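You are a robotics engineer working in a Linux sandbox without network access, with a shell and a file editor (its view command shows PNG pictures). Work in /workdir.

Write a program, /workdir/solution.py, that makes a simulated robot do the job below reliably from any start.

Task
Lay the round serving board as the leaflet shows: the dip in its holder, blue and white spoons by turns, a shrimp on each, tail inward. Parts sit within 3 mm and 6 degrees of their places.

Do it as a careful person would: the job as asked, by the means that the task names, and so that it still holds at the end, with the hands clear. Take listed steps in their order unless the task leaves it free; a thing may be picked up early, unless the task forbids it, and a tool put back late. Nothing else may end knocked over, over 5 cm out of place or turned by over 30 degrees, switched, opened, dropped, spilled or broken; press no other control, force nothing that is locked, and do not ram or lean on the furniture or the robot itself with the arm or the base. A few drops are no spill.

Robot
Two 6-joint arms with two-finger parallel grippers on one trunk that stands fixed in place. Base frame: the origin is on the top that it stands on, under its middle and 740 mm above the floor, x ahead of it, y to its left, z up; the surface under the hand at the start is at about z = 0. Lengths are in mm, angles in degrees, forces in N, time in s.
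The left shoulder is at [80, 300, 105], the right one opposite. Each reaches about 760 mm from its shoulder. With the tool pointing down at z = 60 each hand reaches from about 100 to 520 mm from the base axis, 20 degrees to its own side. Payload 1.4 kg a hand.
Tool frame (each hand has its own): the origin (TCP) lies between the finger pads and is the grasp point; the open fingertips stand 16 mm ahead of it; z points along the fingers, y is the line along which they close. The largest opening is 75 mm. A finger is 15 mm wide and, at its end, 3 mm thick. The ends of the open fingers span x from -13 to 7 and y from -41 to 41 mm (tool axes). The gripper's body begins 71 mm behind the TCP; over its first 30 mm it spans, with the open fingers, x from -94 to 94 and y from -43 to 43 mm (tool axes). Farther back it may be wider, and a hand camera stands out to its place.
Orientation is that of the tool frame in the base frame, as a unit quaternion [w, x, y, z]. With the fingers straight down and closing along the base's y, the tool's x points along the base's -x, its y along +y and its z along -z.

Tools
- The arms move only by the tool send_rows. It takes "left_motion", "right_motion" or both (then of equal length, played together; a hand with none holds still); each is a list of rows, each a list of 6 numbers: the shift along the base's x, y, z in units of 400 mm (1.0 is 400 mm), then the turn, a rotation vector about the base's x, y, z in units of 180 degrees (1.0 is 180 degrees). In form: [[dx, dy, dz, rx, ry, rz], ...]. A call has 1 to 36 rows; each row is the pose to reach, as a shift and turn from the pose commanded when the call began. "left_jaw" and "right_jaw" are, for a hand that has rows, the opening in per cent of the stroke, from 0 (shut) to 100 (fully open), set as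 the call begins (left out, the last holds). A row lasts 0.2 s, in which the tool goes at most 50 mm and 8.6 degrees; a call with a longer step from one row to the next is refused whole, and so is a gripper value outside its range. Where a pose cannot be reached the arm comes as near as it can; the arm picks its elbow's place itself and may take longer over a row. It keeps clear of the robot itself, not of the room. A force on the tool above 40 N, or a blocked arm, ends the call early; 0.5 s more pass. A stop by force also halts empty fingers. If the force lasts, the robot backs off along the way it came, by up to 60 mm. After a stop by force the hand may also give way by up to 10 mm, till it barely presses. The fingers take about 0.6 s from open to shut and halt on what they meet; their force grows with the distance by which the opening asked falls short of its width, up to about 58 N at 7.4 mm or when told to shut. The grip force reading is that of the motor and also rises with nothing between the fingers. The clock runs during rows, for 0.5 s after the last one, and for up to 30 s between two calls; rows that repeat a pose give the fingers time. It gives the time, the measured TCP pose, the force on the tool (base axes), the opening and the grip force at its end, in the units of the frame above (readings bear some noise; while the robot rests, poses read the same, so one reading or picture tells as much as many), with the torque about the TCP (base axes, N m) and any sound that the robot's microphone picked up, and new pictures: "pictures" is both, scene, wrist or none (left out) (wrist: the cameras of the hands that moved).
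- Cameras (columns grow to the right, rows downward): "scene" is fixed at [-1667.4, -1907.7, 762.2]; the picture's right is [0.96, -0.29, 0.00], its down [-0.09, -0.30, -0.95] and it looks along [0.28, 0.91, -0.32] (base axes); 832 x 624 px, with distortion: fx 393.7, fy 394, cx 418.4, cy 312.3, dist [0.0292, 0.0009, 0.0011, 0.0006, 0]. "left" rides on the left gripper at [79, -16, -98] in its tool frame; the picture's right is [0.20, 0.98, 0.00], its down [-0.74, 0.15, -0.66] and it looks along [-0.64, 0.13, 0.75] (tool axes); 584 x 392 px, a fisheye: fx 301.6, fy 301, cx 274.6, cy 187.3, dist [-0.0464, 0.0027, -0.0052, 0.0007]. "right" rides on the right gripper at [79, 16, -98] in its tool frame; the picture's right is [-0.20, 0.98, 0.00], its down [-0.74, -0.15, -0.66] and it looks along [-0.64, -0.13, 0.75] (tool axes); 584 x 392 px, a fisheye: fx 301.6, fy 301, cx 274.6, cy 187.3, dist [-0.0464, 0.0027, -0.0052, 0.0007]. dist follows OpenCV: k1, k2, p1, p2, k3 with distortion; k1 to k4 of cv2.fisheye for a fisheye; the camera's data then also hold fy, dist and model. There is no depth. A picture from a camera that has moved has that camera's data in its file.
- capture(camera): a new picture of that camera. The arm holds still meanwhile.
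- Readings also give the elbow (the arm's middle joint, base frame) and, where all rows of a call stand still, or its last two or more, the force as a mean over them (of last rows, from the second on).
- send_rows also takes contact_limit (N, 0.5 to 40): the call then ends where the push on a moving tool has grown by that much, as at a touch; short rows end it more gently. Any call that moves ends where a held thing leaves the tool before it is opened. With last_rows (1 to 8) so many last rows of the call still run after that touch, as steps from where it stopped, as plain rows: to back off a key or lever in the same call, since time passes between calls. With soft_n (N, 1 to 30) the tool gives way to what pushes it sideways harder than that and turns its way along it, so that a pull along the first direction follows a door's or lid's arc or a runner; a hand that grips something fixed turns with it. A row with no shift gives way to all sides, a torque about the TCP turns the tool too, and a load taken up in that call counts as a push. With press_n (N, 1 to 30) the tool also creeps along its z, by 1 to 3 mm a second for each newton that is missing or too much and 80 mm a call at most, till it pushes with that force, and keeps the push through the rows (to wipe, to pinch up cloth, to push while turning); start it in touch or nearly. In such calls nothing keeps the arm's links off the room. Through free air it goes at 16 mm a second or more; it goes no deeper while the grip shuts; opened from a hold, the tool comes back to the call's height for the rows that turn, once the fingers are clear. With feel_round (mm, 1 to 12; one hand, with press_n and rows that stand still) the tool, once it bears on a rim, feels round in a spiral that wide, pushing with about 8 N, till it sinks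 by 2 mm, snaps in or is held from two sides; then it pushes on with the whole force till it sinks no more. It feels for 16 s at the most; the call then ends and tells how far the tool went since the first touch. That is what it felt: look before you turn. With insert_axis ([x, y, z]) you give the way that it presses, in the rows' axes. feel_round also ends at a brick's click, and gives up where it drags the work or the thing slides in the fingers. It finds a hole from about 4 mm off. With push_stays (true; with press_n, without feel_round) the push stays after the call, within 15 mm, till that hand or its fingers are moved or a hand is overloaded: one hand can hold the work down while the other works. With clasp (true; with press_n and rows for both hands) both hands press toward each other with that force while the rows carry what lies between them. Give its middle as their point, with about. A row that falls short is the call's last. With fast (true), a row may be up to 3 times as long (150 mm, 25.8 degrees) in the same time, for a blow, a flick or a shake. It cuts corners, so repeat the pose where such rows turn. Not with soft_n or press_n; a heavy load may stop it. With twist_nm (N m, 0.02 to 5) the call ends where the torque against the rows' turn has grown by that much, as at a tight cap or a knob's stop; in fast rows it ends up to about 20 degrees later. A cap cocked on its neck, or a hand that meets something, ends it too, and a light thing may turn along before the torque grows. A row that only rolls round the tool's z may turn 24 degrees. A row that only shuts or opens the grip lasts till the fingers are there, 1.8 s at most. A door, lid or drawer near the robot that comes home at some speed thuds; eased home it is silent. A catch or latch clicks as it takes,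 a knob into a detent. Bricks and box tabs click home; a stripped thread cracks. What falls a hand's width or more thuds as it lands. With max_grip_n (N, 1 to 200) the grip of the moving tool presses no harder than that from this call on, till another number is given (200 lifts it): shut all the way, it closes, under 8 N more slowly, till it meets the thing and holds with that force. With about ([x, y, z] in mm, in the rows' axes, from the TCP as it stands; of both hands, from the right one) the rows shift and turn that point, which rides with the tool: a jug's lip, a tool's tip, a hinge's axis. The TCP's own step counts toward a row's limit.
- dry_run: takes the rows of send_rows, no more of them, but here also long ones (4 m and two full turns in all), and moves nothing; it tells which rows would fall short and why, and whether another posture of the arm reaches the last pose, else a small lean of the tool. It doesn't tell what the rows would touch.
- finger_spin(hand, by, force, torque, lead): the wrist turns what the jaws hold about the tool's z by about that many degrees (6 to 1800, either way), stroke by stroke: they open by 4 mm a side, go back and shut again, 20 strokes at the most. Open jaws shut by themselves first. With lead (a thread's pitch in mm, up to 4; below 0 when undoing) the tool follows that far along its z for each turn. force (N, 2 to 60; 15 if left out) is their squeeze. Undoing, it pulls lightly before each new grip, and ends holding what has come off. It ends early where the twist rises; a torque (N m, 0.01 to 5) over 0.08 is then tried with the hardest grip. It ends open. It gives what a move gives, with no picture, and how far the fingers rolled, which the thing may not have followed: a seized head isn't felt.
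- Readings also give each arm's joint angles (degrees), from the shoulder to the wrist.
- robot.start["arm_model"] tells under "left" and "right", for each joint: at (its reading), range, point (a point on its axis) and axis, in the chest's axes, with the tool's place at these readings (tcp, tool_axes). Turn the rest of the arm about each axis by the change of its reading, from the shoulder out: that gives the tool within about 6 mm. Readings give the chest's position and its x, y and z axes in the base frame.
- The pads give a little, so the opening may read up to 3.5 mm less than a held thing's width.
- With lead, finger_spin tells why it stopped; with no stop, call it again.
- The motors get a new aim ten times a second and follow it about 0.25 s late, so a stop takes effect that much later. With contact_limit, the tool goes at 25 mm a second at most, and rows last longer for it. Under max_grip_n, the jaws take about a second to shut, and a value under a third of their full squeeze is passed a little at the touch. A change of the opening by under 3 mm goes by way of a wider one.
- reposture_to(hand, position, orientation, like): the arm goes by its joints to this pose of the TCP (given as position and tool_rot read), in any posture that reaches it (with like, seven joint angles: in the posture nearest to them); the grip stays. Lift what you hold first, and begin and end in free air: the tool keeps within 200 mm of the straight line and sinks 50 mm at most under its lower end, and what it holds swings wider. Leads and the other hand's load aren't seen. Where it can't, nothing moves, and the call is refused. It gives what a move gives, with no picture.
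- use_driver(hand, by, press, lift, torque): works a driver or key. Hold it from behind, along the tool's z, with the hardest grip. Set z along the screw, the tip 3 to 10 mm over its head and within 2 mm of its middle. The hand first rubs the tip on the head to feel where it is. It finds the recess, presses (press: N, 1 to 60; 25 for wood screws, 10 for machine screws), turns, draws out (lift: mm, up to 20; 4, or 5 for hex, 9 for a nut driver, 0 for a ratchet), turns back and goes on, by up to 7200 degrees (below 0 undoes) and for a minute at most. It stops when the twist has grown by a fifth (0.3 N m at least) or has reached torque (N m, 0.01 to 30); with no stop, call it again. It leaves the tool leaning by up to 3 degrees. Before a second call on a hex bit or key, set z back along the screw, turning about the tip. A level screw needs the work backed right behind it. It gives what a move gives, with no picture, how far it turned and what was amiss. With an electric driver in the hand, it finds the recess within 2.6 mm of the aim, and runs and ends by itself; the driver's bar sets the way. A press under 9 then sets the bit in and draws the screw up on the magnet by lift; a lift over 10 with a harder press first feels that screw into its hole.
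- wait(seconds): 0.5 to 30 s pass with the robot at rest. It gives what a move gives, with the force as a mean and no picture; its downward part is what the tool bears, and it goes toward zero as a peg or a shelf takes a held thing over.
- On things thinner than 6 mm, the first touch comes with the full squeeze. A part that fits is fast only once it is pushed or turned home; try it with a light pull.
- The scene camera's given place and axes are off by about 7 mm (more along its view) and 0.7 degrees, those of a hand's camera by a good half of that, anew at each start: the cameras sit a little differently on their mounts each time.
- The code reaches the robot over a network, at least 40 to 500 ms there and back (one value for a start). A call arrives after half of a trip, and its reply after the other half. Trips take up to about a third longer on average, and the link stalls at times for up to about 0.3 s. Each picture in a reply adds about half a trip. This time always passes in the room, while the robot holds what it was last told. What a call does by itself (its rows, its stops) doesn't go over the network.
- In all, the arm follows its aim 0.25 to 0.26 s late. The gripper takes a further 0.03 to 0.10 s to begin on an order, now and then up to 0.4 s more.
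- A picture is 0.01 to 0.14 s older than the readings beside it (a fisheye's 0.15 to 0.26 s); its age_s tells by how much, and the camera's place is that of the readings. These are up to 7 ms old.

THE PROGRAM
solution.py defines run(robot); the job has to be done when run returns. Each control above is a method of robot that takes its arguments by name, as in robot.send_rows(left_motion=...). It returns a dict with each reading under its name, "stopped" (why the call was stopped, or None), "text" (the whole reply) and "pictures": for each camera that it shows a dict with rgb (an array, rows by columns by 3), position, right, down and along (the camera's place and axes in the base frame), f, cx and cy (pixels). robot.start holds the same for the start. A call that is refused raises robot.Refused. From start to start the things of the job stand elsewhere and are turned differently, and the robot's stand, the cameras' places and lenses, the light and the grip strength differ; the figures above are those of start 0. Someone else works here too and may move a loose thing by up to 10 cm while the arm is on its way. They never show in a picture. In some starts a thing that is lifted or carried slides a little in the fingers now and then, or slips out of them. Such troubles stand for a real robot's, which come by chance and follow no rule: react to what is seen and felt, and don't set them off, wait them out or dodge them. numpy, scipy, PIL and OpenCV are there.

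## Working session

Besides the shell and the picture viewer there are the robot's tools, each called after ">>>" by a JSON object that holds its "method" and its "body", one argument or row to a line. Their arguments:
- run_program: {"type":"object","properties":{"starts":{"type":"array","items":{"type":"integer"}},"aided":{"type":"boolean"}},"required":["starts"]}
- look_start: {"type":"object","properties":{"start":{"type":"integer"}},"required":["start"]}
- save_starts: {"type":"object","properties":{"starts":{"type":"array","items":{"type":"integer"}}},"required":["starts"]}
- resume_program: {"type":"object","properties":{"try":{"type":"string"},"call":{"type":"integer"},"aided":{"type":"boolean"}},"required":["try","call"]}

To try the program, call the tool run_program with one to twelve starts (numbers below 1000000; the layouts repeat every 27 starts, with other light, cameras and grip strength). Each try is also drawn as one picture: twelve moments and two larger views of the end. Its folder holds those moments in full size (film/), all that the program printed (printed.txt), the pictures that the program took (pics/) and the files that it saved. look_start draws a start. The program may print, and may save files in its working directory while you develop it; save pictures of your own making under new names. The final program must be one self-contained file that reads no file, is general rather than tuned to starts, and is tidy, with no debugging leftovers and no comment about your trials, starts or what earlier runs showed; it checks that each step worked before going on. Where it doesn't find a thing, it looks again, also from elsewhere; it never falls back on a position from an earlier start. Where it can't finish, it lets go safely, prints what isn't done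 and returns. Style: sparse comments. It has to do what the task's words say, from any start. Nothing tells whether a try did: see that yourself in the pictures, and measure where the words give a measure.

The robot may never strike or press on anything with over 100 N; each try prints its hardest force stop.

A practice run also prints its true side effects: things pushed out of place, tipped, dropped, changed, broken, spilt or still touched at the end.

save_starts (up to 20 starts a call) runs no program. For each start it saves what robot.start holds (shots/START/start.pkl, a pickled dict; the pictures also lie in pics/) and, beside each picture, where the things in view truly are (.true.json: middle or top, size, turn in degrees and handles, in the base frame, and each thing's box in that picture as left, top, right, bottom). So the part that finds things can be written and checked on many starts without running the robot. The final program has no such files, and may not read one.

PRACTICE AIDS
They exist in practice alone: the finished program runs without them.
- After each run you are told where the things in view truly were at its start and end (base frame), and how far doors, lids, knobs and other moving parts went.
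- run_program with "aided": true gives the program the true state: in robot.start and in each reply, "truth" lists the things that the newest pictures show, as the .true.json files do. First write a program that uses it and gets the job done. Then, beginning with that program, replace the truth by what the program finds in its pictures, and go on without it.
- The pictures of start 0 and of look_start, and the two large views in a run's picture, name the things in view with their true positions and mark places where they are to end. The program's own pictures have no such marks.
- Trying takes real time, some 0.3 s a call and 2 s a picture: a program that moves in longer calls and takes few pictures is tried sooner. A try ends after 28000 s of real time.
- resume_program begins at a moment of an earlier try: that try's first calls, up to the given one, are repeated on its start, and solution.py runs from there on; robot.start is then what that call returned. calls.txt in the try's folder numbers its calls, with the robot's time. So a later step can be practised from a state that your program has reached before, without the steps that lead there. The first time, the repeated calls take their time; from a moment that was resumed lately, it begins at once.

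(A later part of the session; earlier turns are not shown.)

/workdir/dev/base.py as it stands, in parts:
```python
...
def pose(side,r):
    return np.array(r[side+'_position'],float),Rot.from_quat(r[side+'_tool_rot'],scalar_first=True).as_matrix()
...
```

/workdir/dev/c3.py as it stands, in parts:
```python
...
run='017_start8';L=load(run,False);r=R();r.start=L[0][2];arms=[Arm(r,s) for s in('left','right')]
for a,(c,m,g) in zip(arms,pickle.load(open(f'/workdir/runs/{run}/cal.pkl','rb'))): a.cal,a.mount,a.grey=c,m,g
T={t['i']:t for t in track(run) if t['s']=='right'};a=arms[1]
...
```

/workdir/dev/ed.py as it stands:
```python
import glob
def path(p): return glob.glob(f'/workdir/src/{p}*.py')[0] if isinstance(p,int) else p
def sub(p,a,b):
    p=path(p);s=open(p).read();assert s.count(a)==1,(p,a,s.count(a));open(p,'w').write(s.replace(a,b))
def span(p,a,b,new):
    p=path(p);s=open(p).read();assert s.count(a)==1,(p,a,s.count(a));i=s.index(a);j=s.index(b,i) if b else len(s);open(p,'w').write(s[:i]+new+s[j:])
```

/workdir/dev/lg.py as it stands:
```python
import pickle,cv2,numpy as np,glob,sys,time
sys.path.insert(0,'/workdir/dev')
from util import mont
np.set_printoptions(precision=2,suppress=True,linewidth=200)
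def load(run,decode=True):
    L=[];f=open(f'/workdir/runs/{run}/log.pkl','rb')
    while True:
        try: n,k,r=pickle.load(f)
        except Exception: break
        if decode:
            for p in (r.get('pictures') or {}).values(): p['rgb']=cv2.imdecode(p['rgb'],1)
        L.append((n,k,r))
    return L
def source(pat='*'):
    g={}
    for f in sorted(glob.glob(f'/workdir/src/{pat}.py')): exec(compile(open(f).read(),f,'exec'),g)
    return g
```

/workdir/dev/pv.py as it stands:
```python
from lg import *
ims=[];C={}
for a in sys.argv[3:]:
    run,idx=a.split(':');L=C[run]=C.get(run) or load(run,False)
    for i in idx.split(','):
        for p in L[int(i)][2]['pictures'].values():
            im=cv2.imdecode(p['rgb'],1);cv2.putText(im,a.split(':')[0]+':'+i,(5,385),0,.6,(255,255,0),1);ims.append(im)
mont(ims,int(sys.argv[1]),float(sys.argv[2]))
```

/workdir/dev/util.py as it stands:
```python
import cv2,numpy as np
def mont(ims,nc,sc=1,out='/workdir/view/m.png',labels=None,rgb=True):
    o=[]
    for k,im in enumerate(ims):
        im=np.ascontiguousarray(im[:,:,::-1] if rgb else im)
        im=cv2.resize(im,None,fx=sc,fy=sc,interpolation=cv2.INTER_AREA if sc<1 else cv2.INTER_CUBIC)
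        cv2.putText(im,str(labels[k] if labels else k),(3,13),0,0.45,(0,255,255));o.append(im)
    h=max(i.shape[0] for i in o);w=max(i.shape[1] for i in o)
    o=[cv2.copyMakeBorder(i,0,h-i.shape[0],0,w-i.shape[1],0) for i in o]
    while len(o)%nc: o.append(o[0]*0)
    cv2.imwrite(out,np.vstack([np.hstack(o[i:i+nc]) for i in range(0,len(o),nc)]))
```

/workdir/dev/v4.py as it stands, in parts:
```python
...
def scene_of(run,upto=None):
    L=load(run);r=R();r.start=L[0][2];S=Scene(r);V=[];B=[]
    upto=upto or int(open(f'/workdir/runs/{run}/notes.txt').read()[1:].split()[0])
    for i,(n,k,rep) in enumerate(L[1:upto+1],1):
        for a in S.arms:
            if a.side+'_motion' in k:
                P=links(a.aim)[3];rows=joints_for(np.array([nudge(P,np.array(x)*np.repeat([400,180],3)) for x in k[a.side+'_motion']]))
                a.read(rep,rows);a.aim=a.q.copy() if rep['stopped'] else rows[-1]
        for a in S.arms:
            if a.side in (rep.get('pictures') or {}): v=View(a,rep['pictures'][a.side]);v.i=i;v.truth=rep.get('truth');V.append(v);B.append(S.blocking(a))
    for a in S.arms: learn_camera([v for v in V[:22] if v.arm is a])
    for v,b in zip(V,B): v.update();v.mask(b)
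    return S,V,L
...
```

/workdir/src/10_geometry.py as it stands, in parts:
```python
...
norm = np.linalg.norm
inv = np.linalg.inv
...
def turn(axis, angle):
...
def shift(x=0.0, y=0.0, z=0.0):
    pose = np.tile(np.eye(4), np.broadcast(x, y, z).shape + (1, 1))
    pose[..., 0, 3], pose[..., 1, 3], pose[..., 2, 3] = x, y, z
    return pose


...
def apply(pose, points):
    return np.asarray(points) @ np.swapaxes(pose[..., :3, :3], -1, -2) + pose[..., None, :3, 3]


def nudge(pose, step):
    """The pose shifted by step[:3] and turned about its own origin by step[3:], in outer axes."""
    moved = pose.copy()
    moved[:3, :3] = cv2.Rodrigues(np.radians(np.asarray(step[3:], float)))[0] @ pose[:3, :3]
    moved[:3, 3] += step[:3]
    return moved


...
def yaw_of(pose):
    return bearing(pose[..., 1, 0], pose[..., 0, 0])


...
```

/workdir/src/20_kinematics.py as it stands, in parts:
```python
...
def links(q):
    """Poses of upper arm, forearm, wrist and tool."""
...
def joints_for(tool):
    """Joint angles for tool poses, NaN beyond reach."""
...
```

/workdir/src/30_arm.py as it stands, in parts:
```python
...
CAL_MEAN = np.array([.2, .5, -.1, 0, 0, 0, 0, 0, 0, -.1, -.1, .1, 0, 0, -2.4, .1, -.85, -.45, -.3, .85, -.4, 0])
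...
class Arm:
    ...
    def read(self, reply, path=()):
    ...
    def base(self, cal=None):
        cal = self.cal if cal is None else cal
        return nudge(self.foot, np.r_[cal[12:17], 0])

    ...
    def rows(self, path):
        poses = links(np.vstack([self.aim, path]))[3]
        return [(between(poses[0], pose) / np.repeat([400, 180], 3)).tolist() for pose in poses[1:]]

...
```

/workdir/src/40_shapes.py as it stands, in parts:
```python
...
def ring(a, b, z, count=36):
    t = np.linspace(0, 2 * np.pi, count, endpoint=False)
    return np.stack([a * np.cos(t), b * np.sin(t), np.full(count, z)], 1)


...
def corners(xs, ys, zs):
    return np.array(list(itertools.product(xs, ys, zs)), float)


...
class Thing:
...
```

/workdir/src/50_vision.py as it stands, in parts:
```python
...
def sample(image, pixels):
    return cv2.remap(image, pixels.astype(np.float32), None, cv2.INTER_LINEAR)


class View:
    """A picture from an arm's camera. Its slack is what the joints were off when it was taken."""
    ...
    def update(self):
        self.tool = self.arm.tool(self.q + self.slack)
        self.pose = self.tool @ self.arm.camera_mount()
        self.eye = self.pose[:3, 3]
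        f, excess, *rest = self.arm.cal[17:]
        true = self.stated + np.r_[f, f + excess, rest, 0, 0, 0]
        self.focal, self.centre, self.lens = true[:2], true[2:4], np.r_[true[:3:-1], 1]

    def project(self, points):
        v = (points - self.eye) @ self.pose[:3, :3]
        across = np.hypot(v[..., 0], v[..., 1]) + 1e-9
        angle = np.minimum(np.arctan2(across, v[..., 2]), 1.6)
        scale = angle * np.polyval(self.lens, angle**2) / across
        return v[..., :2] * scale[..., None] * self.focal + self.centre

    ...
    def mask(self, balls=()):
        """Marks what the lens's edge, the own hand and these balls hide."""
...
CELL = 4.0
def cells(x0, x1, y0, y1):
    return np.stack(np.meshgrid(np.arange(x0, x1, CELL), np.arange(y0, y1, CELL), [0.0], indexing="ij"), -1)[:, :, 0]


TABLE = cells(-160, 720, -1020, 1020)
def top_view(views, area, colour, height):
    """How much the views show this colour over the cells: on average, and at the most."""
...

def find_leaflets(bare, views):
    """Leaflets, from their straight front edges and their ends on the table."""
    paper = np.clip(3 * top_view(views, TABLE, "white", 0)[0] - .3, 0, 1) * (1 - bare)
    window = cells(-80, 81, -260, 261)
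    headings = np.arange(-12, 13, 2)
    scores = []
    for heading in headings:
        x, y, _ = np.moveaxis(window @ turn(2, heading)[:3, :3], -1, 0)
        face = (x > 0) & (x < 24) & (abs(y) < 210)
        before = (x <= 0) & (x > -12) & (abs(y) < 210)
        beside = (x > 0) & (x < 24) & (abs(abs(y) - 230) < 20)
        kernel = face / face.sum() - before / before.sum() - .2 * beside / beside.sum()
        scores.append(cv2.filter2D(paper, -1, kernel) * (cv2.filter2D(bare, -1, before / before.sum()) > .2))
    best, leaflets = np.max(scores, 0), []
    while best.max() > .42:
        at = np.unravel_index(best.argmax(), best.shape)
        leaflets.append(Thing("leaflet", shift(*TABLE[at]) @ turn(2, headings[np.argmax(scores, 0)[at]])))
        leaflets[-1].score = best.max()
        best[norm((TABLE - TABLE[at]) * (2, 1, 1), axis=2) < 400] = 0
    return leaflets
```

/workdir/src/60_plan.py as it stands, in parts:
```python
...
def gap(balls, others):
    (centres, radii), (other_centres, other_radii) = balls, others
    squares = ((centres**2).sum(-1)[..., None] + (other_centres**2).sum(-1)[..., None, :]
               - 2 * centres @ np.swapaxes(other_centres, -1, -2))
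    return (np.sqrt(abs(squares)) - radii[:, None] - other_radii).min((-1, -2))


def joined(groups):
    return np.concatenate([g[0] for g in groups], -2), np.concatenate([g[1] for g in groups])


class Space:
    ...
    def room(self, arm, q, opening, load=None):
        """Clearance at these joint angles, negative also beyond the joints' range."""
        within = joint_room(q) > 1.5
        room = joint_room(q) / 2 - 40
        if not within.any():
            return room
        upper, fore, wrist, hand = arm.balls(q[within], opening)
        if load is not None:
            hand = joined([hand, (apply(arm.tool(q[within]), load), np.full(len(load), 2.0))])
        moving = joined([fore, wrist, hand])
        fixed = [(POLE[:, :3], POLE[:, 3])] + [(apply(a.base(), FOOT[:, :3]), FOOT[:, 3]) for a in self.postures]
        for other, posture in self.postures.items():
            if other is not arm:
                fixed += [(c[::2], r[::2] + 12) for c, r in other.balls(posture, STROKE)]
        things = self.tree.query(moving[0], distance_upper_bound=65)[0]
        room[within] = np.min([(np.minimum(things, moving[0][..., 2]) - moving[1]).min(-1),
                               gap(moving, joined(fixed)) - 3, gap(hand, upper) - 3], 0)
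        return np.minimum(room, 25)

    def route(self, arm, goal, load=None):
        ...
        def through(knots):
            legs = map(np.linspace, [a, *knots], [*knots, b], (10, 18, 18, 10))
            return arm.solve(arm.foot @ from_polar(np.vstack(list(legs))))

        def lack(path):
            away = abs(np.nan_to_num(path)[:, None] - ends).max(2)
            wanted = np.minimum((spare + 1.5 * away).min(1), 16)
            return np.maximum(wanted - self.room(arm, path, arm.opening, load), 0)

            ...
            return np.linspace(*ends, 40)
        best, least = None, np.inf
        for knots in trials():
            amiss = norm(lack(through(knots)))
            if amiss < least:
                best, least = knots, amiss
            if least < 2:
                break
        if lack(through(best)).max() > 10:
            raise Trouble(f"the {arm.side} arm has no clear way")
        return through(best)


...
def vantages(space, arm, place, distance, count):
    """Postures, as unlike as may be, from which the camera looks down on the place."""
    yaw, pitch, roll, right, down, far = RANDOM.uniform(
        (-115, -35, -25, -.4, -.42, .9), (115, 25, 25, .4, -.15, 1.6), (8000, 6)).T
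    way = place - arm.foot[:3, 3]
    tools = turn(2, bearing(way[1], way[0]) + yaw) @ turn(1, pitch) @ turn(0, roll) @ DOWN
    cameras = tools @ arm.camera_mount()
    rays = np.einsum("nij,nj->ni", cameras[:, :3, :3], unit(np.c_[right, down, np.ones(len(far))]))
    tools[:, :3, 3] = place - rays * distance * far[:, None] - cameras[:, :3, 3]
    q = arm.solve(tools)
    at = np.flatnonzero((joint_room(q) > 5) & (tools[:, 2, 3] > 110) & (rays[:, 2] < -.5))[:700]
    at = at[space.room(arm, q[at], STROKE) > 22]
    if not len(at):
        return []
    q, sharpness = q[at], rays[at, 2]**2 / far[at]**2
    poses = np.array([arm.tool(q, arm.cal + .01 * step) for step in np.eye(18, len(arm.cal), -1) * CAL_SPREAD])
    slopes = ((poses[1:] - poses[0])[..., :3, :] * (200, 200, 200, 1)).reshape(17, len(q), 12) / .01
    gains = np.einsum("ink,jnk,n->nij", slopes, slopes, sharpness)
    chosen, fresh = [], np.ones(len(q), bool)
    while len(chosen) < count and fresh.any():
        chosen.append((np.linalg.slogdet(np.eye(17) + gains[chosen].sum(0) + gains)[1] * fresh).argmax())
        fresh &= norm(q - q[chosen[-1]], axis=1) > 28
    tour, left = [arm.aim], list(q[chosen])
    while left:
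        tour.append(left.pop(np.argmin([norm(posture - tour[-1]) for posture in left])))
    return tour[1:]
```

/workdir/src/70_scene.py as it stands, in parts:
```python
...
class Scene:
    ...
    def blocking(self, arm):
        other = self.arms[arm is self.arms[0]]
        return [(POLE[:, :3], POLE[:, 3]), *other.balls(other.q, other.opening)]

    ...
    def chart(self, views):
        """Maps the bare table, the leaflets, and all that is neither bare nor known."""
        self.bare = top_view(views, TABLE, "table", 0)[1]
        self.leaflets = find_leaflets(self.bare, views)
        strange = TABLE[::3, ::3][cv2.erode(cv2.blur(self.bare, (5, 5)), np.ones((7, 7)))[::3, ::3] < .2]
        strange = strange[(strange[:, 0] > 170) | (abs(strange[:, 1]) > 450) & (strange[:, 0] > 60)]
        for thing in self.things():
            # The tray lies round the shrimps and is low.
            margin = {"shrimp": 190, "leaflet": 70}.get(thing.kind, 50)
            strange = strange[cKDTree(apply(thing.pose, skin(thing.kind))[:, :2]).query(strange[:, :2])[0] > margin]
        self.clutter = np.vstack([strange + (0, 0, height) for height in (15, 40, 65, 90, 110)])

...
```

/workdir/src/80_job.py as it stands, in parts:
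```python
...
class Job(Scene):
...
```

```bash
cd /workdir/dev; cat v4.py | head -30; cat > sv.py <<'E'
"""scene of a logged run, with its saved calibration"""
from lg import *
G=source('[1-8]0*');globals().update(G);G['note']=lambda *a:0
class R: pass
def views_of(run,last=9999,first=0):
    L=load(run,False)[:last+1];r=R();r.start=L[0][2];r.Refused=Exception;S=Job(r);V={}
    for a,(c,m,g) in zip(S.arms,pickle.load(open(f'/workdir/runs/{run}/cal.pkl','rb'))): a.cal,a.mount,a.grey=c,m,g
    for i,(n,k,rep) in enumerate(L[1:],1):
        for a in S.arms:
            if a.side+'_motion' in k:
                P=links(a.aim)[3];rows=joints_for(np.array([nudge(P,np.array(x)*np.repeat([400,180],3)) for x in k[a.side+'_motion']]))
                a.read(rep,() if rep['stopped'] else rows);a.aim=a.q.copy() if rep['stopped'] else rows[-1]
        for a in S.arms:
            p=(rep.get('pictures') or {}).get(a.side)
            if p is not None and i>=first:
                v=View(a,{**p,'rgb':cv2.imdecode(p['rgb'],1)});v.mask(S.blocking(a));v.truth=rep.get('truth');v.i=i;V[i if i not in V else -i]=v
    return S,V,L
def survey_end(run): return int(open(f'/workdir/runs/{run}/notes.txt').readline()[1:].split()[0])
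def mosaic(views,area,h=0):
    tot=np.zeros(area.shape[:2]+(3,));W=np.zeros(area.shape[:2])
    for v in views:
        way=area+(0,0,h)-v.eye;near=(norm(way,axis=2)<560)&(-way[...,2]>.33*norm(way,axis=2));px=np.full(area.shape[:2]+(2,),-9.);px[near]=v.project(v.eye+way[near]);near&=sample(v.free,px)>.99
        w=near*(-way[...,2]*(300/norm(way,axis=2))**3/300)**2;tot+=w[...,None]*sample(v.rgb,px)/v.arm.grey*80;W+=w
    return np.clip(tot/(W[...,None]+1e-6),0,255).astype(np.uint8)
E
cat > l1.py <<'E'
from sv import *
ims=[]
for run in sys.argv[1:]:
    S,V,L=views_of(run,survey_end(run));V=list(V.values());S.chart(V);m=mosaic(V,TABLE)
    T={tuple(t['centre'][:2])+(t['yaw'],) for n,k,r in L for t in r['truth'] if 'leaf' in t['name']};print(run,T,[(l.pose[:2,3],yaw_of(l.pose)) for l in S.leaflets])
    for l in S.leaflets: cv2.polylines(m,[np.round((apply(l.pose,l.points[[0,1,3,2]])-TABLE[0,0])[:,1::-1]/CELL).astype(np.int32)],True,(255,0,0))
    p=np.clip(3*top_view(V,TABLE,'white',0)[0]-.3,0,1)*(1-S.bare)
    ims+=[m,(np.dstack([p,S.bare,S.bare])*255).astype(np.uint8)]
mont(ims,2,1.5)
E
python l1.py 017_start8 017_start7 017_start3
```

```text
from lg import *
G=source('[1-7]0*');globals().update(G)
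import v2;v2.Thing=Thing
from v2 import truth_things
class R: pass
def scene_of(run,upto=None):
    L=load(run);r=R();r.start=L[0][2];S=Scene(r);V=[];B=[]
    upto=upto or int(open(f'/workdir/runs/{run}/notes.txt').read()[1:].split()[0])
    for i,(n,k,rep) in enumerate(L[1:upto+1],1):
        for a in S.arms:
            if a.side+'_motion' in k:
                P=links(a.aim)[3];rows=joints_for(np.array([nudge(P,np.array(x)*np.repeat([400,180],3)) for x in k[a.side+'_motion']]))
                a.read(rep,rows);a.aim=a.q.copy() if rep['stopped'] else rows[-1]
        for a in S.arms:
            if a.side in (rep.get('pictures') or {}): v=View(a,rep['pictures'][a.side]);v.i=i;v.truth=rep.get('truth');V.append(v);B.append(S.blocking(a))
    for a in S.arms: learn_camera([v for v in V[:22] if v.arm is a])
    for v,b in zip(V,B): v.update();v.mask(b)
    return S,V,L
def fingers(views):
    mean=copy.copy(views[0]);mean.slack=mean.slack*0;mean.update();mean.rgb=np.mean([v.rgb for v in views],0);mean.free=np.ones_like(mean.free);mean.free[270:]=0
    F=Thing('hand',mean.tool,finger_shape(75));adjust([mean],{F:np.array([8,8,8,.01,.01,.01])},(12,6,3,2,2),slack=RIGID);return (inv(mean.tool)@F.pose)[:3,3]
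if __name__=='__main__':
  for s in (39,40,46,53):
    S,V,L=scene_of('012_start%d'%s);S.board=Thing('board',S.spot_board(V));calibrate(V,S.board,S.arms)
    for rnd in range(2):
        sg=adjust(V,{t:lying(t) for t in [S.board]+S.parts},(6,3,2,2),S.arms)
        print(s,S.board.pose[:3,3],'slack',np.std([v.slack for v in V[22:]],0))
        for a in S.arms: print('  ',a.cal[:17].round(1),a.cal[17:]*[1,1,1,1,100],fingers([v for v in V if v.arm is a]))
        for k in PARTS: S.find(V,k)
    pickle.dump(([(a.cal,a.mount,a.grey) for a in S.arms],[v.slack for v in V],[(t.kind,t.pose) for t in [S.board]+S.parts]),open('s%d.pkl'%s,'wb'))
017_start8 {(603.0, -269.0, -89.0)} [(array([440., 620.]), np.float64(0.0)), (array([ 516., -276.]), np.float64(-2.0))]
017_start7 {(600.0, -422.0, -89.0)} [(array([428., 640.]), np.float64(2.0)), (array([ 520., -432.]), np.float64(-2.0)), (array([ 184., -768.]), np.float64(0.0))]
017_start3 {(599.0, 230.0, -90.0)} [(array([520., 236.]), np.float64(-2.0))]
```

View /workdir/view/m.png

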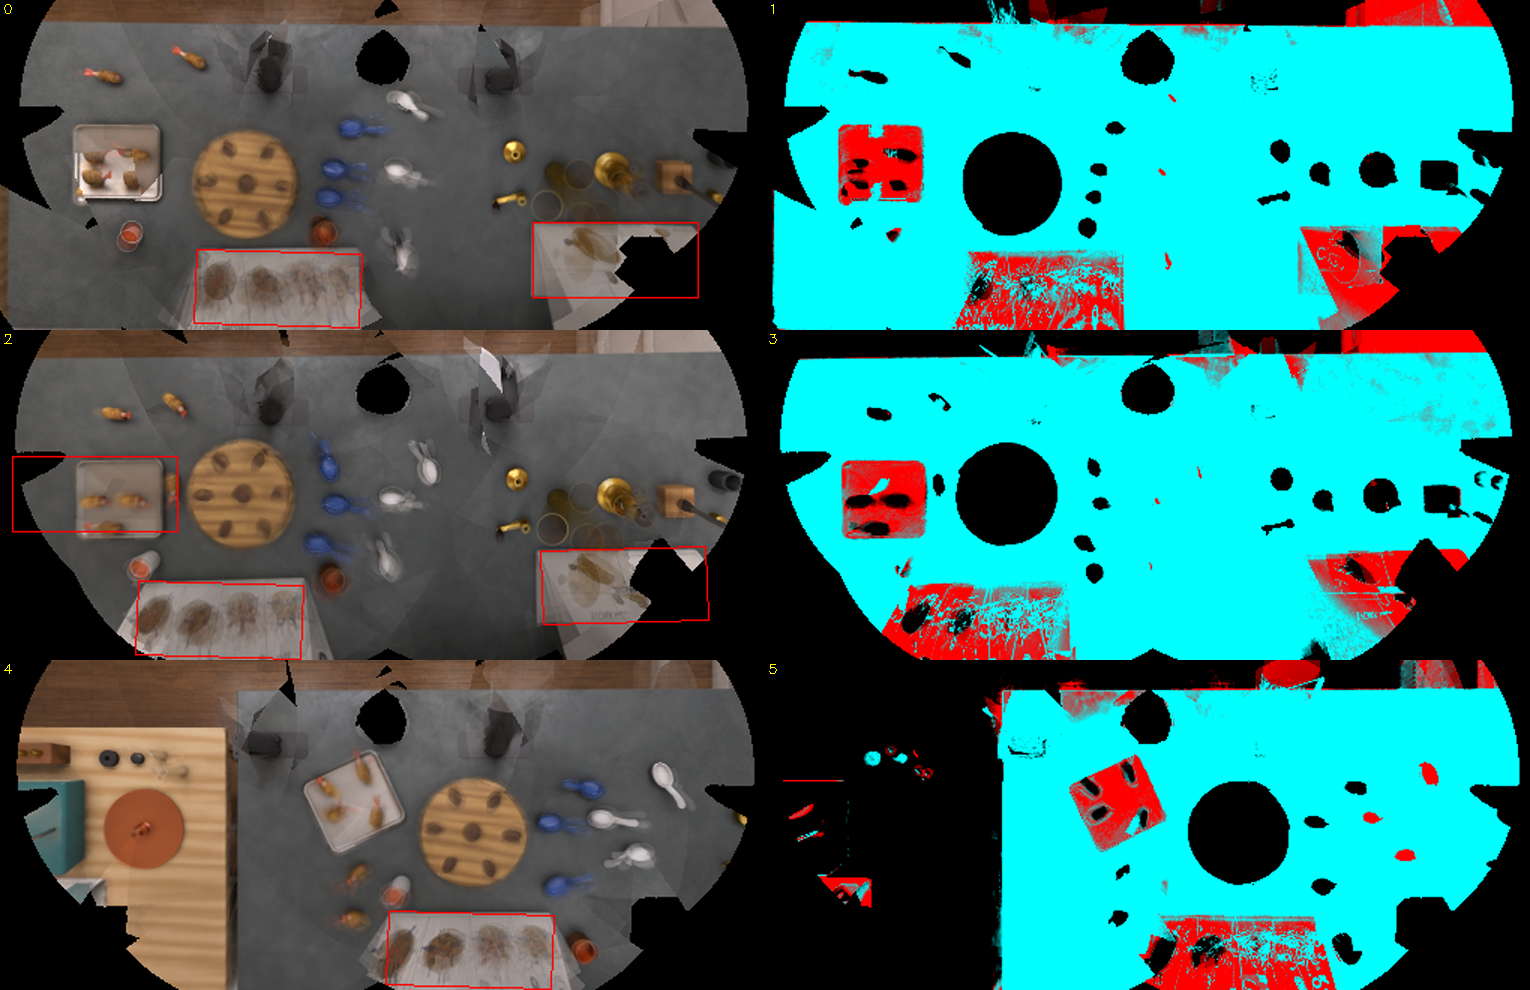

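```bash
cd /workdir/dev; cat > l2.py <<'E'
from sv import *
ims=[]
def line(im,v,P,c):
    cv2.polylines(im,[np.round(v.project(P)*8).astype(np.int32)],False,c,1,cv2.LINE_AA,3)
for run,pose in(('017_start8',shift(497,-275)@turn(2,0)),('017_start3',shift(511,231))):
    S,V,L=views_of(run,survey_end(run));lf=Thing('leaflet',pose)
    def sc(v): return max(sample(v.free,v.project(apply(pose,np.linspace((0,y,0),(184,y,265),30)))[None]).mean()/(1+norm(v.eye-lf.middle)/2000) for y in(-210,210))
    for v in sorted(V.values(),key=lambda v:-sc(v))[:3]:
        im=np.clip(v.rgb*1.3,0,255).astype(np.uint8)
        for y in(-210,210): line(im,v,apply(pose,np.linspace((0,y,0),(184,y,265),30)),(255,0,0));line(im,v,apply(pose,np.linspace((0,y,0),(134,y,265),30)),(0,255,0))
        line(im,v,apply(pose,np.linspace((0,-210,0),(0,210,0),30)),(255,0,0));ims.append(im)
mont(ims,3,.85)
E
python l2.py
```

```text
(no output)
```

View /workdir/view/m.png

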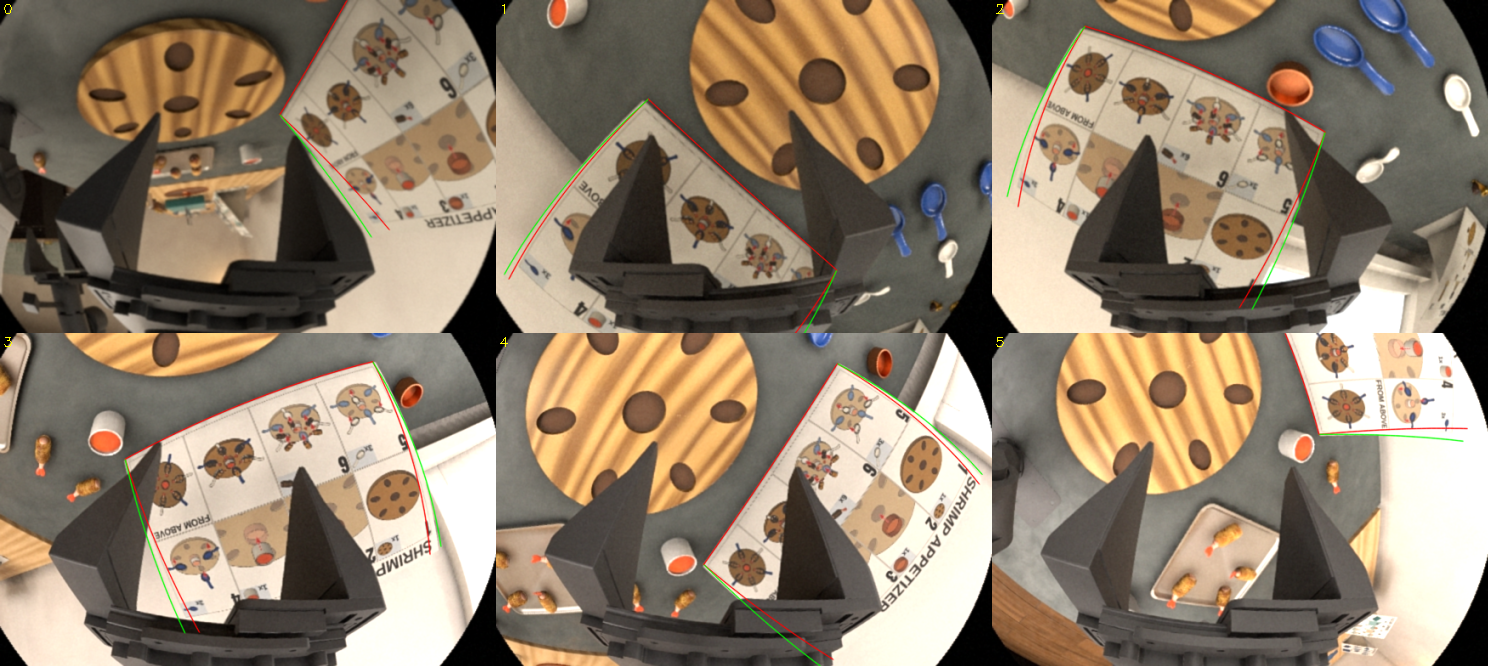

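```bash
cd /workdir/dev; python - <<'E'
from ed import *
span(50,'def find_leaflets(bare, views):',None,'''def find_leaflets(bare, views):
    """Leaflets, from their long, straight front edges on the table."""
    white = cv2.GaussianBlur(top_view(views, TABLE, "white", 0)[0], (0, 0), .8)
    before, behind = np.roll(white, 1, 0), np.roll(white, -1, 0)
    edge = np.sqrt(np.clip((behind - np.maximum(before, .25)) / .25, 0, 1.3)) * (np.roll(bare, 3, 0) > .5)
    window, headings, scores = cells(-80, 81, -260, 261), np.arange(-12, 13), []
    for heading in headings:
        x, y, _ = np.moveaxis(window @ turn(2, heading)[:3, :3], -1, 0)
        line = np.maximum(1 - abs(x) / CELL, 0) * CELL / 420
        scores.append(cv2.filter2D(edge - bare * (edge < .4), -1, line * (abs(y) < 210))
                      - cv2.filter2D(edge, -1, line * (abs(y) > 210)))
    best, leaflets = np.max(scores, 0), []
    while best.max() > .25:
        at = np.unravel_index(best.argmax(), best.shape)
        leaflets.append(Thing("leaflet", shift(*TABLE[at]) @ turn(2, headings[np.argmax(scores, 0)[at]])))
        leaflets[-1].score = best.max()
        best[norm((TABLE - TABLE[at]) * (1.5, 1, 1), axis=2) < 420] = 0
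    return leaflets
''')
E
cat > l1.py <<'E'
from sv import *
for run in sys.argv[1:]:
  try:
    S,V,L=views_of(run,survey_end(run));V=list(V.values())
    T={tuple(t['centre'][:2])+(t['yaw'],) for n,k,r in L for t in r['truth'] if 'leaf' in t['name']};print(run,[(x-96.5,y,w+90) for x,y,w in T],[l for l in open(f'../runs/{run}/notes.txt') if ' board' in l][0][12:75])
    for U in (V[:22],V):
        if len(U)==22:
            C=[a.cal for a in S.arms]
            for a in S.arms: a.cal=CAL_MEAN
        else:
            for a,c in zip(S.arms,C): a.cal=c
        for v in U: v.update()
        S.chart(U);print('    ',[(*l.pose[:2,3].tolist(),round(float(yaw_of(l.pose))),round(float(l.score),2)) for l in S.leaflets])
  except Exception as e: print(run,repr(e))
E
python l1.py 017_start8 017_start7 017_start3 017_start0 015_start10 015_start31 015_start38
```

```text
017_start8 [(506.5, -269.0, 1.0)]  board [ 325.  -362.9   -0. ] 26.35 est-true [-11.6  -0.8  -1.1
     [(444.0, 640.0, 0, 0.91), (508.0, -240.0, -1, 0.7), (-60.0, -628.0, 0, 0.69), (196.0, -812.0, -1, 0.48)]
     [(504.0, -280.0, 0, 1.1), (440.0, 612.0, 0, 1.05), (172.0, -812.0, 0, 0.45), (712.0, -928.0, 0, 0.34)]
017_start7 [(503.5, -422.0, 1.0)]  board [ 272.8 -374.4   -0. ] 33.41 est-true [-0.4  3.4 -1.1] y
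     [(504.0, -436.0, 2, 0.79), (176.0, -808.0, 0, 0.5), (468.0, 612.0, 0, 0.41)]
     [(508.0, -424.0, 2, 1.12), (428.0, 624.0, 0, 0.83), (188.0, -804.0, 1, 0.43)]
017_start3 [(502.5, 230.0, 0.0)]  board [294.4 236.4   0. ] 25.48 est-true [ 5.9 -2.4 -1. ] yaw 
     [(500.0, 232.0, -2, 0.92), (712.0, -276.0, 0, 0.69)]
     [(512.0, 232.0, 0, 1.1)]
017_start0 []  board [236.1 -57.6  -0.1] 38.19 est-true [-1.1  0.  -1.1] yaw 
     [(516.0, 16.0, -6, 0.96), (456.0, 932.0, -5, 0.35)]
     [(512.0, 20.0, -3, 1.1), (436.0, 920.0, -1, 0.39)]
015_start10 [(501.5, 37.0, 1.0)]  board [282.2  18.1  -0.4] -0.29 est-true [-9.8 -1.9 -1.5] yaw 
     [(528.0, 44.0, 0, 0.92)]
     [(492.0, 36.0, 0, 1.12), (712.0, -516.0, 0, 0.34), (432.0, 1016.0, 0, 0.32)]
015_start31 [(454.5, -377.0, 2.0), (446.5, -372.0, 1.0)]  board [ 272.8 -381.2   -0. ] 26.59 est-true [ 5.5 -8.6 -1.1] y
     [(432.0, 596.0, -3, 0.93), (444.0, -368.0, 0, 0.75)]
     [(460.0, -380.0, 1, 1.08), (452.0, 612.0, 0, 0.96)]
015_start38 []  board [ 273.  -362.2   -0.1] 33.86 est-true [ 7.3 -5.1 -1.2] y
     [(488.0, -380.0, 0, 1.04), (448.0, 624.0, -3, 0.86), (-64.0, -620.0, 1, 0.62)]
     [(516.0, -376.0, 0, 1.11), (444.0, 620.0, 0, 1.03), (-80.0, -420.0, -5, 0.38)]
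```

```bash
cd /workdir/dev; python - <<'E'
from ed import *
sub(50,'''    best, leaflets = np.max(scores, 0), []''','''    best, leaflets = np.max(scores, 0) * (abs(TABLE[..., 0] - 480) < 200), []''')
sub(70,'''        self.leaflets = find_leaflets(self.bare, views)
''','''        self.leaflets = [leaflet for leaflet in find_leaflets(self.bare, views) if not any(
            (abs(apply(inv(leaflet.pose), [part.middle])[0, :2] - (95, 0)) < (95, 190)).all() for part in self.parts)]
''')
sub(60,'distance_upper_bound=65','distance_upper_bound=80');sub(60,'np.minimum(room, 25)','np.minimum(room, 38)')
sub(60,'''        def lack(path):''','''        def lack(path, plenty=26):''');sub(60,'.min(1), 16)','.min(1), plenty)')
sub(60,'gap(moving, joined(fixed)) - 3, gap(hand, upper) - 3]','1.5 * gap(moving, joined(fixed)) - 4, 1.5 * gap(hand, upper) - 4]')
sub(60,'if lack(through(best)).max() > 10:','if lack(through(best), 14).max() > 6:')
sub(60,'STROKE) > 22]','STROKE) > 35]')
E
cat > nt.sh <<'E'
awk -v a=$2 -v b=$3 '{n=substr($1,2)+0; if(n>=a&&n<=b)print}' /workdir/runs/$1/notes.txt | sed 's/  */ /g; s/\[ /[/g; s/ \]/]/g; s/ [0-9]*s\]/]/; s/-0\. /0 /g; s/ 0\. / 0 /g' | cut -c1-${4:-200}
E
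sh nt.sh 017_start7 160 200; python pv.py 4 0.62 017_start7:168,170,174,176,178,180,196,200
```

```text
[161] locate 0.97 [-0.4 -0.7 -0.2 0 0 -0.1] est-true [4.6 -3.2 -0.2] yaw 1.0 tilt 0.1/0 z [0.0, 34.0]
[163] locate 0.93 [0.1 0 -0.2 0 0 -0.1] est-true [4.6 -3.2 -0.3] yaw 0.9 tilt 0.1/0 z [0.0, 34.0]
[163] miss 25 [0.5 -0.3 -0.7 -0.2 -0.1 -0.1]
[165] locate 0.97 [0.4 0.3 -0.1 0 0. -0.] est-true [4.1 -3.3 -0.4] yaw 0.9 tilt 0.1/0 z [0.0, 34.0]
[165] miss 0 [1.3 0.5 0.4 -0.1 -0.1 0.]
[167] closed 43.0 0.96 [-0.9 -0.2 0.2 0.2 -0.4 0.2] est-true [4.1 -3.6 -0.3] yaw 0.0 tilt 0.6/0 z [0.0, 34.0]
[169] gauge 43.0 0.96 0.97 [-0.4 -0.1 0.1 -0.4 1.4 -0.4] | err [-4.3 -2.1 -0.] yaw -0.3 true tilt 0 z [60.0, 94.0]
[169] deliver 2 [185.7 -329.7 19.6] [-16.6 -11.3 45.7 63.5 -1. 10.5]
[171] gauge 43.0 0.97 0.97 [0.1 0.1 0.1 1.1 0 -0.4] 0.8 [-2.6 0.1 0.3 0 0.3 0.] | err [-0.9 -1.6 -1.7] yaw 0.1 true tilt 3 z [76.0, 116.0]
[173] gauge 43.0 0.06 0.34 [-0.3 -0.8 2.3 1.8 7.3 1.9] 0.66 [0.8 -0.4 0.4 0 0.2 0.] | err [-2.3 -1. -12.4] yaw 0.5 true tilt 25 z [18.0, 99.0]
[173] miss [-1.5 -2.7 -8.7 -0.3 0.3 0.5]
[175] gauge 43.0 0.1 0.34 [-0.7 -0.8 1.3 2.3 8.6 1.7] 0.66 [0.3 0.3 0.5 0.2 0.2 -0.1] | err [-2.7 -0.8 -12.3] yaw 1.0 true tilt 26 z [14.0, 96.0]
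[175] miss [-0.7 0.3 -5.5 0.2 -0.6 0.]
[177] gauge 43.0 0.08 0.38 [-0.8 -0.6 1.9 1.7 7. 1.1] 0.64 [-0.1 -0.3 0.3 0 0.2 0.] | err [-2.5 -1.3 -11.] yaw 0.9 true tilt 23 z [13.0, 91.0]
[177] miss [0.3 -0.4 -3.3 -0.2 -1.6 0.1]
[179] gauge 43.0 0.08 0.36 [-0.9 -0.6 1.3 1.9 7.6 0.9] 0.61 [0.3 0 0.2 0 0.2 0.2] | err [-1.8 -1.2 -11.3] yaw 0.7 true tilt 22 z [13.0, 90.0]
[179] miss [0.7 -0.7 -2.9 -0.3 -1.9 0.3]
[181] gauge 43.0 0.08 0.36 [-1.3 -0.8 -1.3 2.7 7.9 0.2] 0.65 [0.1 0.1 0.2 0 0.2 -0.] | err [-2. -1.1 -10.5] yaw 0.8 true tilt 22 z [13.0, 89.0]
[181] miss [0.9 -0.8 -2.7 -0.4 -2. 0.2]
[183] gauge 43.0 0.1 0.53 [-3. -0.8 -1.6 2.8 12.2 0.1] 0.65 [0.3 -0.2 0.3 0 0.1 0.] | err [-2.1 -1. -10.7] yaw 0.7 true tilt 21 z [13.0, 88.0]
[183] miss [1.1 -1. -2.4 -0.4 -2.2 0.2]
[185] gauge 43.0 0.11 0.53 [-2.5 -0.7 -1.9 3.5 10.7 -0.4] 0.6 [0.1 -0.2 0.2 0 0.1 -0.1] | err [-2.3 -1.7 -9.7] yaw 1.7 true tilt 21 z [13.0, 88.0]
[185] miss [1.4 -1.2 -2.1 -0.5 -2.6 0.3]
[187] gauge 43.0 0.11 0.53 [-2.6 -0.9 -1.7 2.7 10.9 -0.1] 0.64 [-0.2 0 0.3 0 0.1 0.] | err [-2.3 -1.7 -9.7] yaw 1.7 true tilt 21 z [13.0, 87.0]
[187] miss [1.5 -1.2 -2.1 -0.5 -2.7 0.3]
[189] gauge 43.0 0.15 0.54 [-2.7 -0.8 -2.2 3. 11. -0.5] 0.64 [-0.3 -0.2 0.2 0 0.2 -0.2] | err [-2.4 -1.5 -9.8] yaw 1.9 true tilt 21 z [13.0, 87.0]
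[189] miss [1.7 -1.2 -1.9 -0.7 -2.9 0.1]
[191] gauge 43.0 0.11 0.54 [-2.2 -0.6 -1.4 3.1 9.9 -0.5] 0.63 [0 0 0.4 0 0.2 0.] | err [-1.8 -1.6 -9.7] yaw 1.8 true tilt 20 z [13.0, 87.0]
[191] miss [1.1 -1.1 -2.1 -0.6 -2.7 0.1]
[193] gauge 43.0 0.08 0.57 [-2.4 -0.4 -2.5 4.1 10.1 -0.9] 0.65 [0.2 0.2 0.4 0 0.2 0.1] | err [-2.1 -1.8 -9.9] yaw 1.8 true tilt 20 z [13.0, 86.0]
[193] miss [1.3 -1.1 -1.9 -0.6 -2.8 0.2]
[195] gauge 43.0 0.13 0.6 [-2.6 -0.1 -3.2 4.8 10.6 -1.2] 0.63 [0. -0.1 0.4 0 0.2 -0.1] | err [-2.2 -1.8 -9.] yaw 1.9 true tilt 20 z [13.0, 86.0]
[195] miss [1.5 -1.1 -1.7 -0.7 -2.9 0.1]
[200] set 11 [-2.3 0.9 -0.9 0.2 -0.1 1.6] | err [-2.3 -2.4 -5.9] yaw 2.6 true tilt 10 z [14.0, 69.0]
[200] plan blue spoon [297. -126.3 0.1] seat 4 [inf 3.4]
[200] fetch right [0 0 -32.] [26.6 0.9 39.3 33.8 26.2 -57.9]
```

View /workdir/view/m.png

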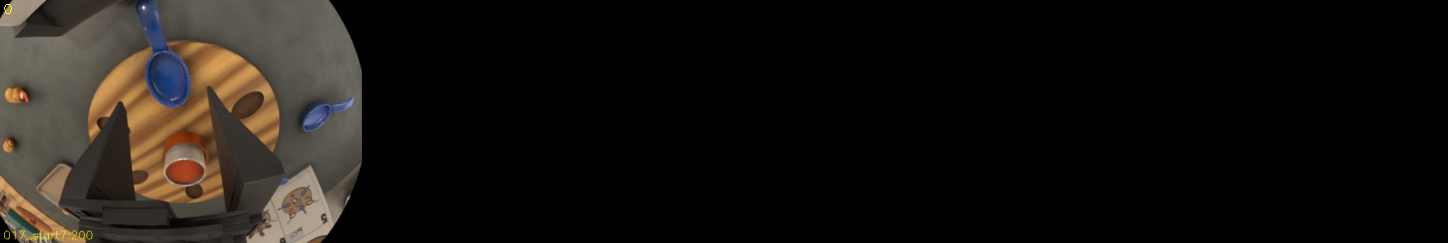

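```bash
cd /workdir/dev; sh nt.sh 017_start7 213 240 | grep -v locate| head -14;echo; sh nt.sh 017_start7 303 339 | grep -v locate | head -16; python pv.py 3 0.8 017_start7:171,173,195,219,221,240
```

```text
[213] miss 0 [0.2 0.9 -0.5 0.5 -0.2 0.3]
[215] closed 43.0 0.8 [2.2 -0.5 -0.1 0.1 -0.6 1.4] est-true [6.2 4.7 0.] yaw 0.8 tilt 0.4/0 z [0.0, 34.0]
[217] gauge 43.0 0.76 0.81 [-0.1 0.2 -0.3 -0.8 1.7 0.3] | err [-1.3 3.7 -0.1] yaw 0.4 true tilt 1 z [57.0, 92.0]
[217] deliver 4 [277.4 -472.2 20.4] [-27. -5.9 40.7 39.3 -30.1 57.3]
[220] gauge 43.0 0.56 0.62 [0.4 0.8 -0.8 -0.5 -0.3 -0.1] 0.85 [1.5 -0.5 0.3 -0.3 0.1 0.1] | err [0.3 -3.2 -1.3] yaw 0.9 true tilt 2 z [76.0, 113.0]
[222] gauge 43.0 0.53 0.5 [0.8 -0.3 -1.1 -0.5 1.1 -1.3] 0.72 [0.3 0.4 0.7 -0.4 -0.1 -0.2] | err [0.2 -3.5 -1.1] yaw 1.1 true tilt 1 z [27.0, 64.0]
[222] miss [0.9 -0.3 -7.2 -0.7 -0.2 -0.1]
[224] gauge 43.0 0.49 0.56 [0.6 -0.4 -0.5 0.9 0.4 -0.9] 0.76 [-0.4 -0.2 0.4 -0.5 -0.1 0.1] | err [-0.1 -3.3 -1.6] yaw 0.9 true tilt 2 z [21.0, 59.0]
[224] miss [0.4 -0.5 -1.9 -1. -0.7 0.1]
[226] gauge 43.0 0.49 0.56 [0.5 -0.5 -0.6 0.8 0.6 -1.] 0.77 [-0.2 0.2 0.4 -0.4 -0.1 0.] | err [-0.1 -3.4 -0.8] yaw 0.9 true tilt 1 z [21.0, 58.0]
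[226] miss [-1.7 0.7 -1.6 -0.8 -0.4 0.1]
[228] gauge 43.0 0.53 0.52 [0.5 -0.3 -0.5 1. 0.3 -0.8] 0.75 [0.3 -0.2 0.5 -0.5 -0.2 -0.1] | err [-0.2 -3.6 -0.8] yaw 0.9 true tilt 1 z [21.0, 58.0]
[228] miss [-1.7 0.8 -1.6 -0.8 -0.4 0.1]
[230] gauge 43.0 0.32 0.53 [0.8 -0.2 -0.6 1.1 1. -1.3] 0.74 [0.3 0 0.4 -0.5 -0.2 0.] | err [0.1 -3.3 -1.2] yaw 0.9 true tilt 2 z [20.0, 58.0]

[304] miss 0 [-0.4 1.4 0.7 0 -0.1 0.1]
[306] closed 43.0 0.98 [0. -0.3 0.7 0 0.2 -0.5] est-true [5.2 -4.4 -0.1] yaw 0.4 tilt 0.3/0 z [0.0, 34.0]
[308] gauge 43.0 0.98 0.98 [0.2 0 0 -0.1 -0.2 0.] | err [-4.7 -0.3 -1.] yaw -0.7 true tilt 0 z [58.0, 92.0]
[308] deliver 3 [191.5 -429.2 20.8] [-37.1 -15.9 46.1 58.1 4.5 -71.1]
[310] gauge 43.0 0.9 0.9 [0.1 0.1 0 0.1 -0.6 0.2] 0.28 [-0.5 -0.3 -0.2 -0.7 0.2 -0.5] | err [1.5 -1.2 -2.5] yaw -0.5 true tilt 1 z [81.0, 117.0]
[312] gauge 43.0 0.96 0.96 [0.2 0 -0.2 -0.4 -0.6 0.3] 0.07 [0.4 0.3 0.4 0 -0.2 -0.2] | err [1.6 -0.6 -0.8] yaw -0.0 true tilt 0 z [30.0, 65.0]
[312] miss [0.4 -0.4 -8.9 0.5 -0.4 0.]
[314] gauge 43.0 0.96 0.98 [0.1 0 0 -0.3 -0.6 0.2] 0.09 [0. -0.1 0.6 0 0.1 -3.4] | err [1.4 -1.1 -1.9] yaw 3.3 true tilt 1 z [23.0, 58.0]
[314] miss [-3.4 4.8 -1.7 -0.1 -1. -3.3]
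[316] gauge 43.0 0.96 0.98 [0.2 0.1 -0.3 -0.1 -0.6 0.2] 0.12 [-0.2 -0.3 0.4 -0.1 0 -1.] | err [1.4 -0.6 -1.5] yaw 4.8 true tilt 2 z [22.0, 58.0]
[316] miss [-2.8 1.5 -1.3 -1.4 -1.3 -1.8]
[318] gauge 43.0 0.95 0.98 [0.3 0.1 -0.4 -0.1 -0.8 0.2] 0.08 [-0.5 0.9 1. 0 0 -0.] | err [2. -0.7 -2.] yaw 4.3 true tilt 2 z [22.0, 58.0]
[318] miss [-2.7 1.3 -0.7 -1.5 -1.5 -0.3]
[320] gauge 43.0 0.93 0.98 [0.4 0.2 -0.4 -0.1 -0.8 0.3] 0.12 [0.1 0.1 0.7 0 0 -0.4] | err [1.8 -0.7 -1.7] yaw 5.4 true tilt 2 z [22.0, 58.0]
[320] miss [-2.8 1.9 -1. -1.5 -1.6 -0.4]
[322] gauge 43.0 0.93 0.96 [0.6 0.3 -0.6 0.2 -0.7 0.2] 0.12 [0.8 0.1 0.4 0 0 0.] | err [0.7 -1.6 -1.5] yaw 5.1 true tilt 2 z [22.0, 58.0]
```

View /workdir/view/m.png

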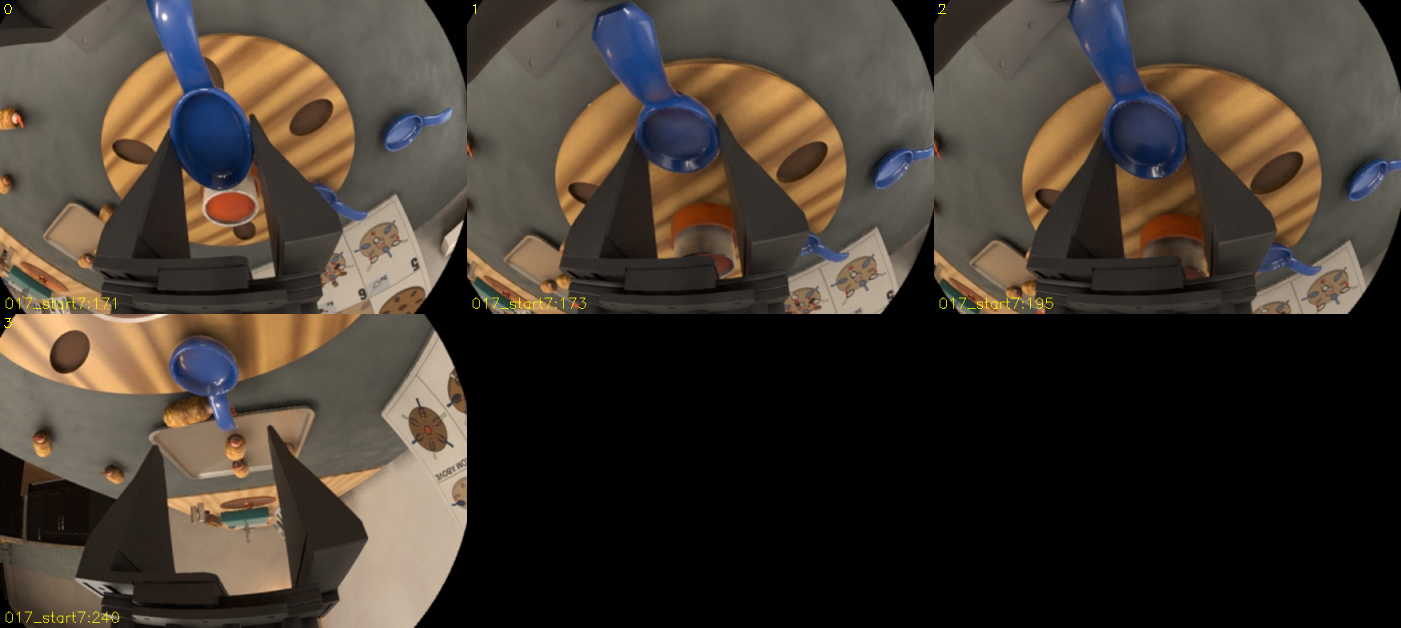

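```bash
cd /workdir/dev; cat > b7.py <<'E'
from sv import *
S,V,L=views_of('017_start7',348)
ims=[np.clip(V[i].rgb*1.2,0,255).astype(np.uint8) for i in(310,312)]
p=np.array([80,-300,70.])
def sc(v):
    px=v.project(p+corners([-40,40],[-40,40],[-60,50]));return sample(v.free,px[None]).mean()**2/norm(v.eye-p)
for v in sorted(V.values(),key=lambda v:-sc(v))[:6]:
    c=v.project(p);s=norm(v.eye-p)/130;M=np.array([[s,0,292-s*c[0]],[0,s,196-s*c[1]]]);im=cv2.warpAffine(np.clip(255*(v.rgb/255)**.55,0,255).astype(np.uint8),M,(584,392),flags=cv2.INTER_CUBIC)
    for z,r in((0,43),(45,43),(65,38),(105,38)):
        cv2.polylines(im,[np.round((v.project(apply(S.arms[1].base(),ring(r,r,z-103)))*s+M[:,2])*8).astype(np.int32)],True,(255,0,0),1,cv2.LINE_AA,3)
    print(v.i,v.arm.side,v.eye,v.q);ims.append(im)
mont(ims,4,.65)
E
python b7.py
```

```text
129 right [ 227.05 -351.57  238.46] [-57.46 -10.12  33.3   80.76  18.03  47.26]
296 right [ 283.72 -174.76  170.75] [  8.12  -9.81  28.18  76.89 -17.68  96.36]
272 right [ 283.39 -168.54  173.21] [  9.47 -11.45  29.35  74.05 -17.42  96.44]
35 right [ 312.   -403.14  327.47] [-51.26  -8.51  10.8   82.17  20.92  81.24]
105 right [ 316.31 -353.93  239.69] [-40.94 -13.99  30.28  73.92  12.33  91.14]
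341 right [ 223.38 -365.24  223.8 ] [ 16.66  -5.61  28.4   79.97 -13.63 -61.86]
```

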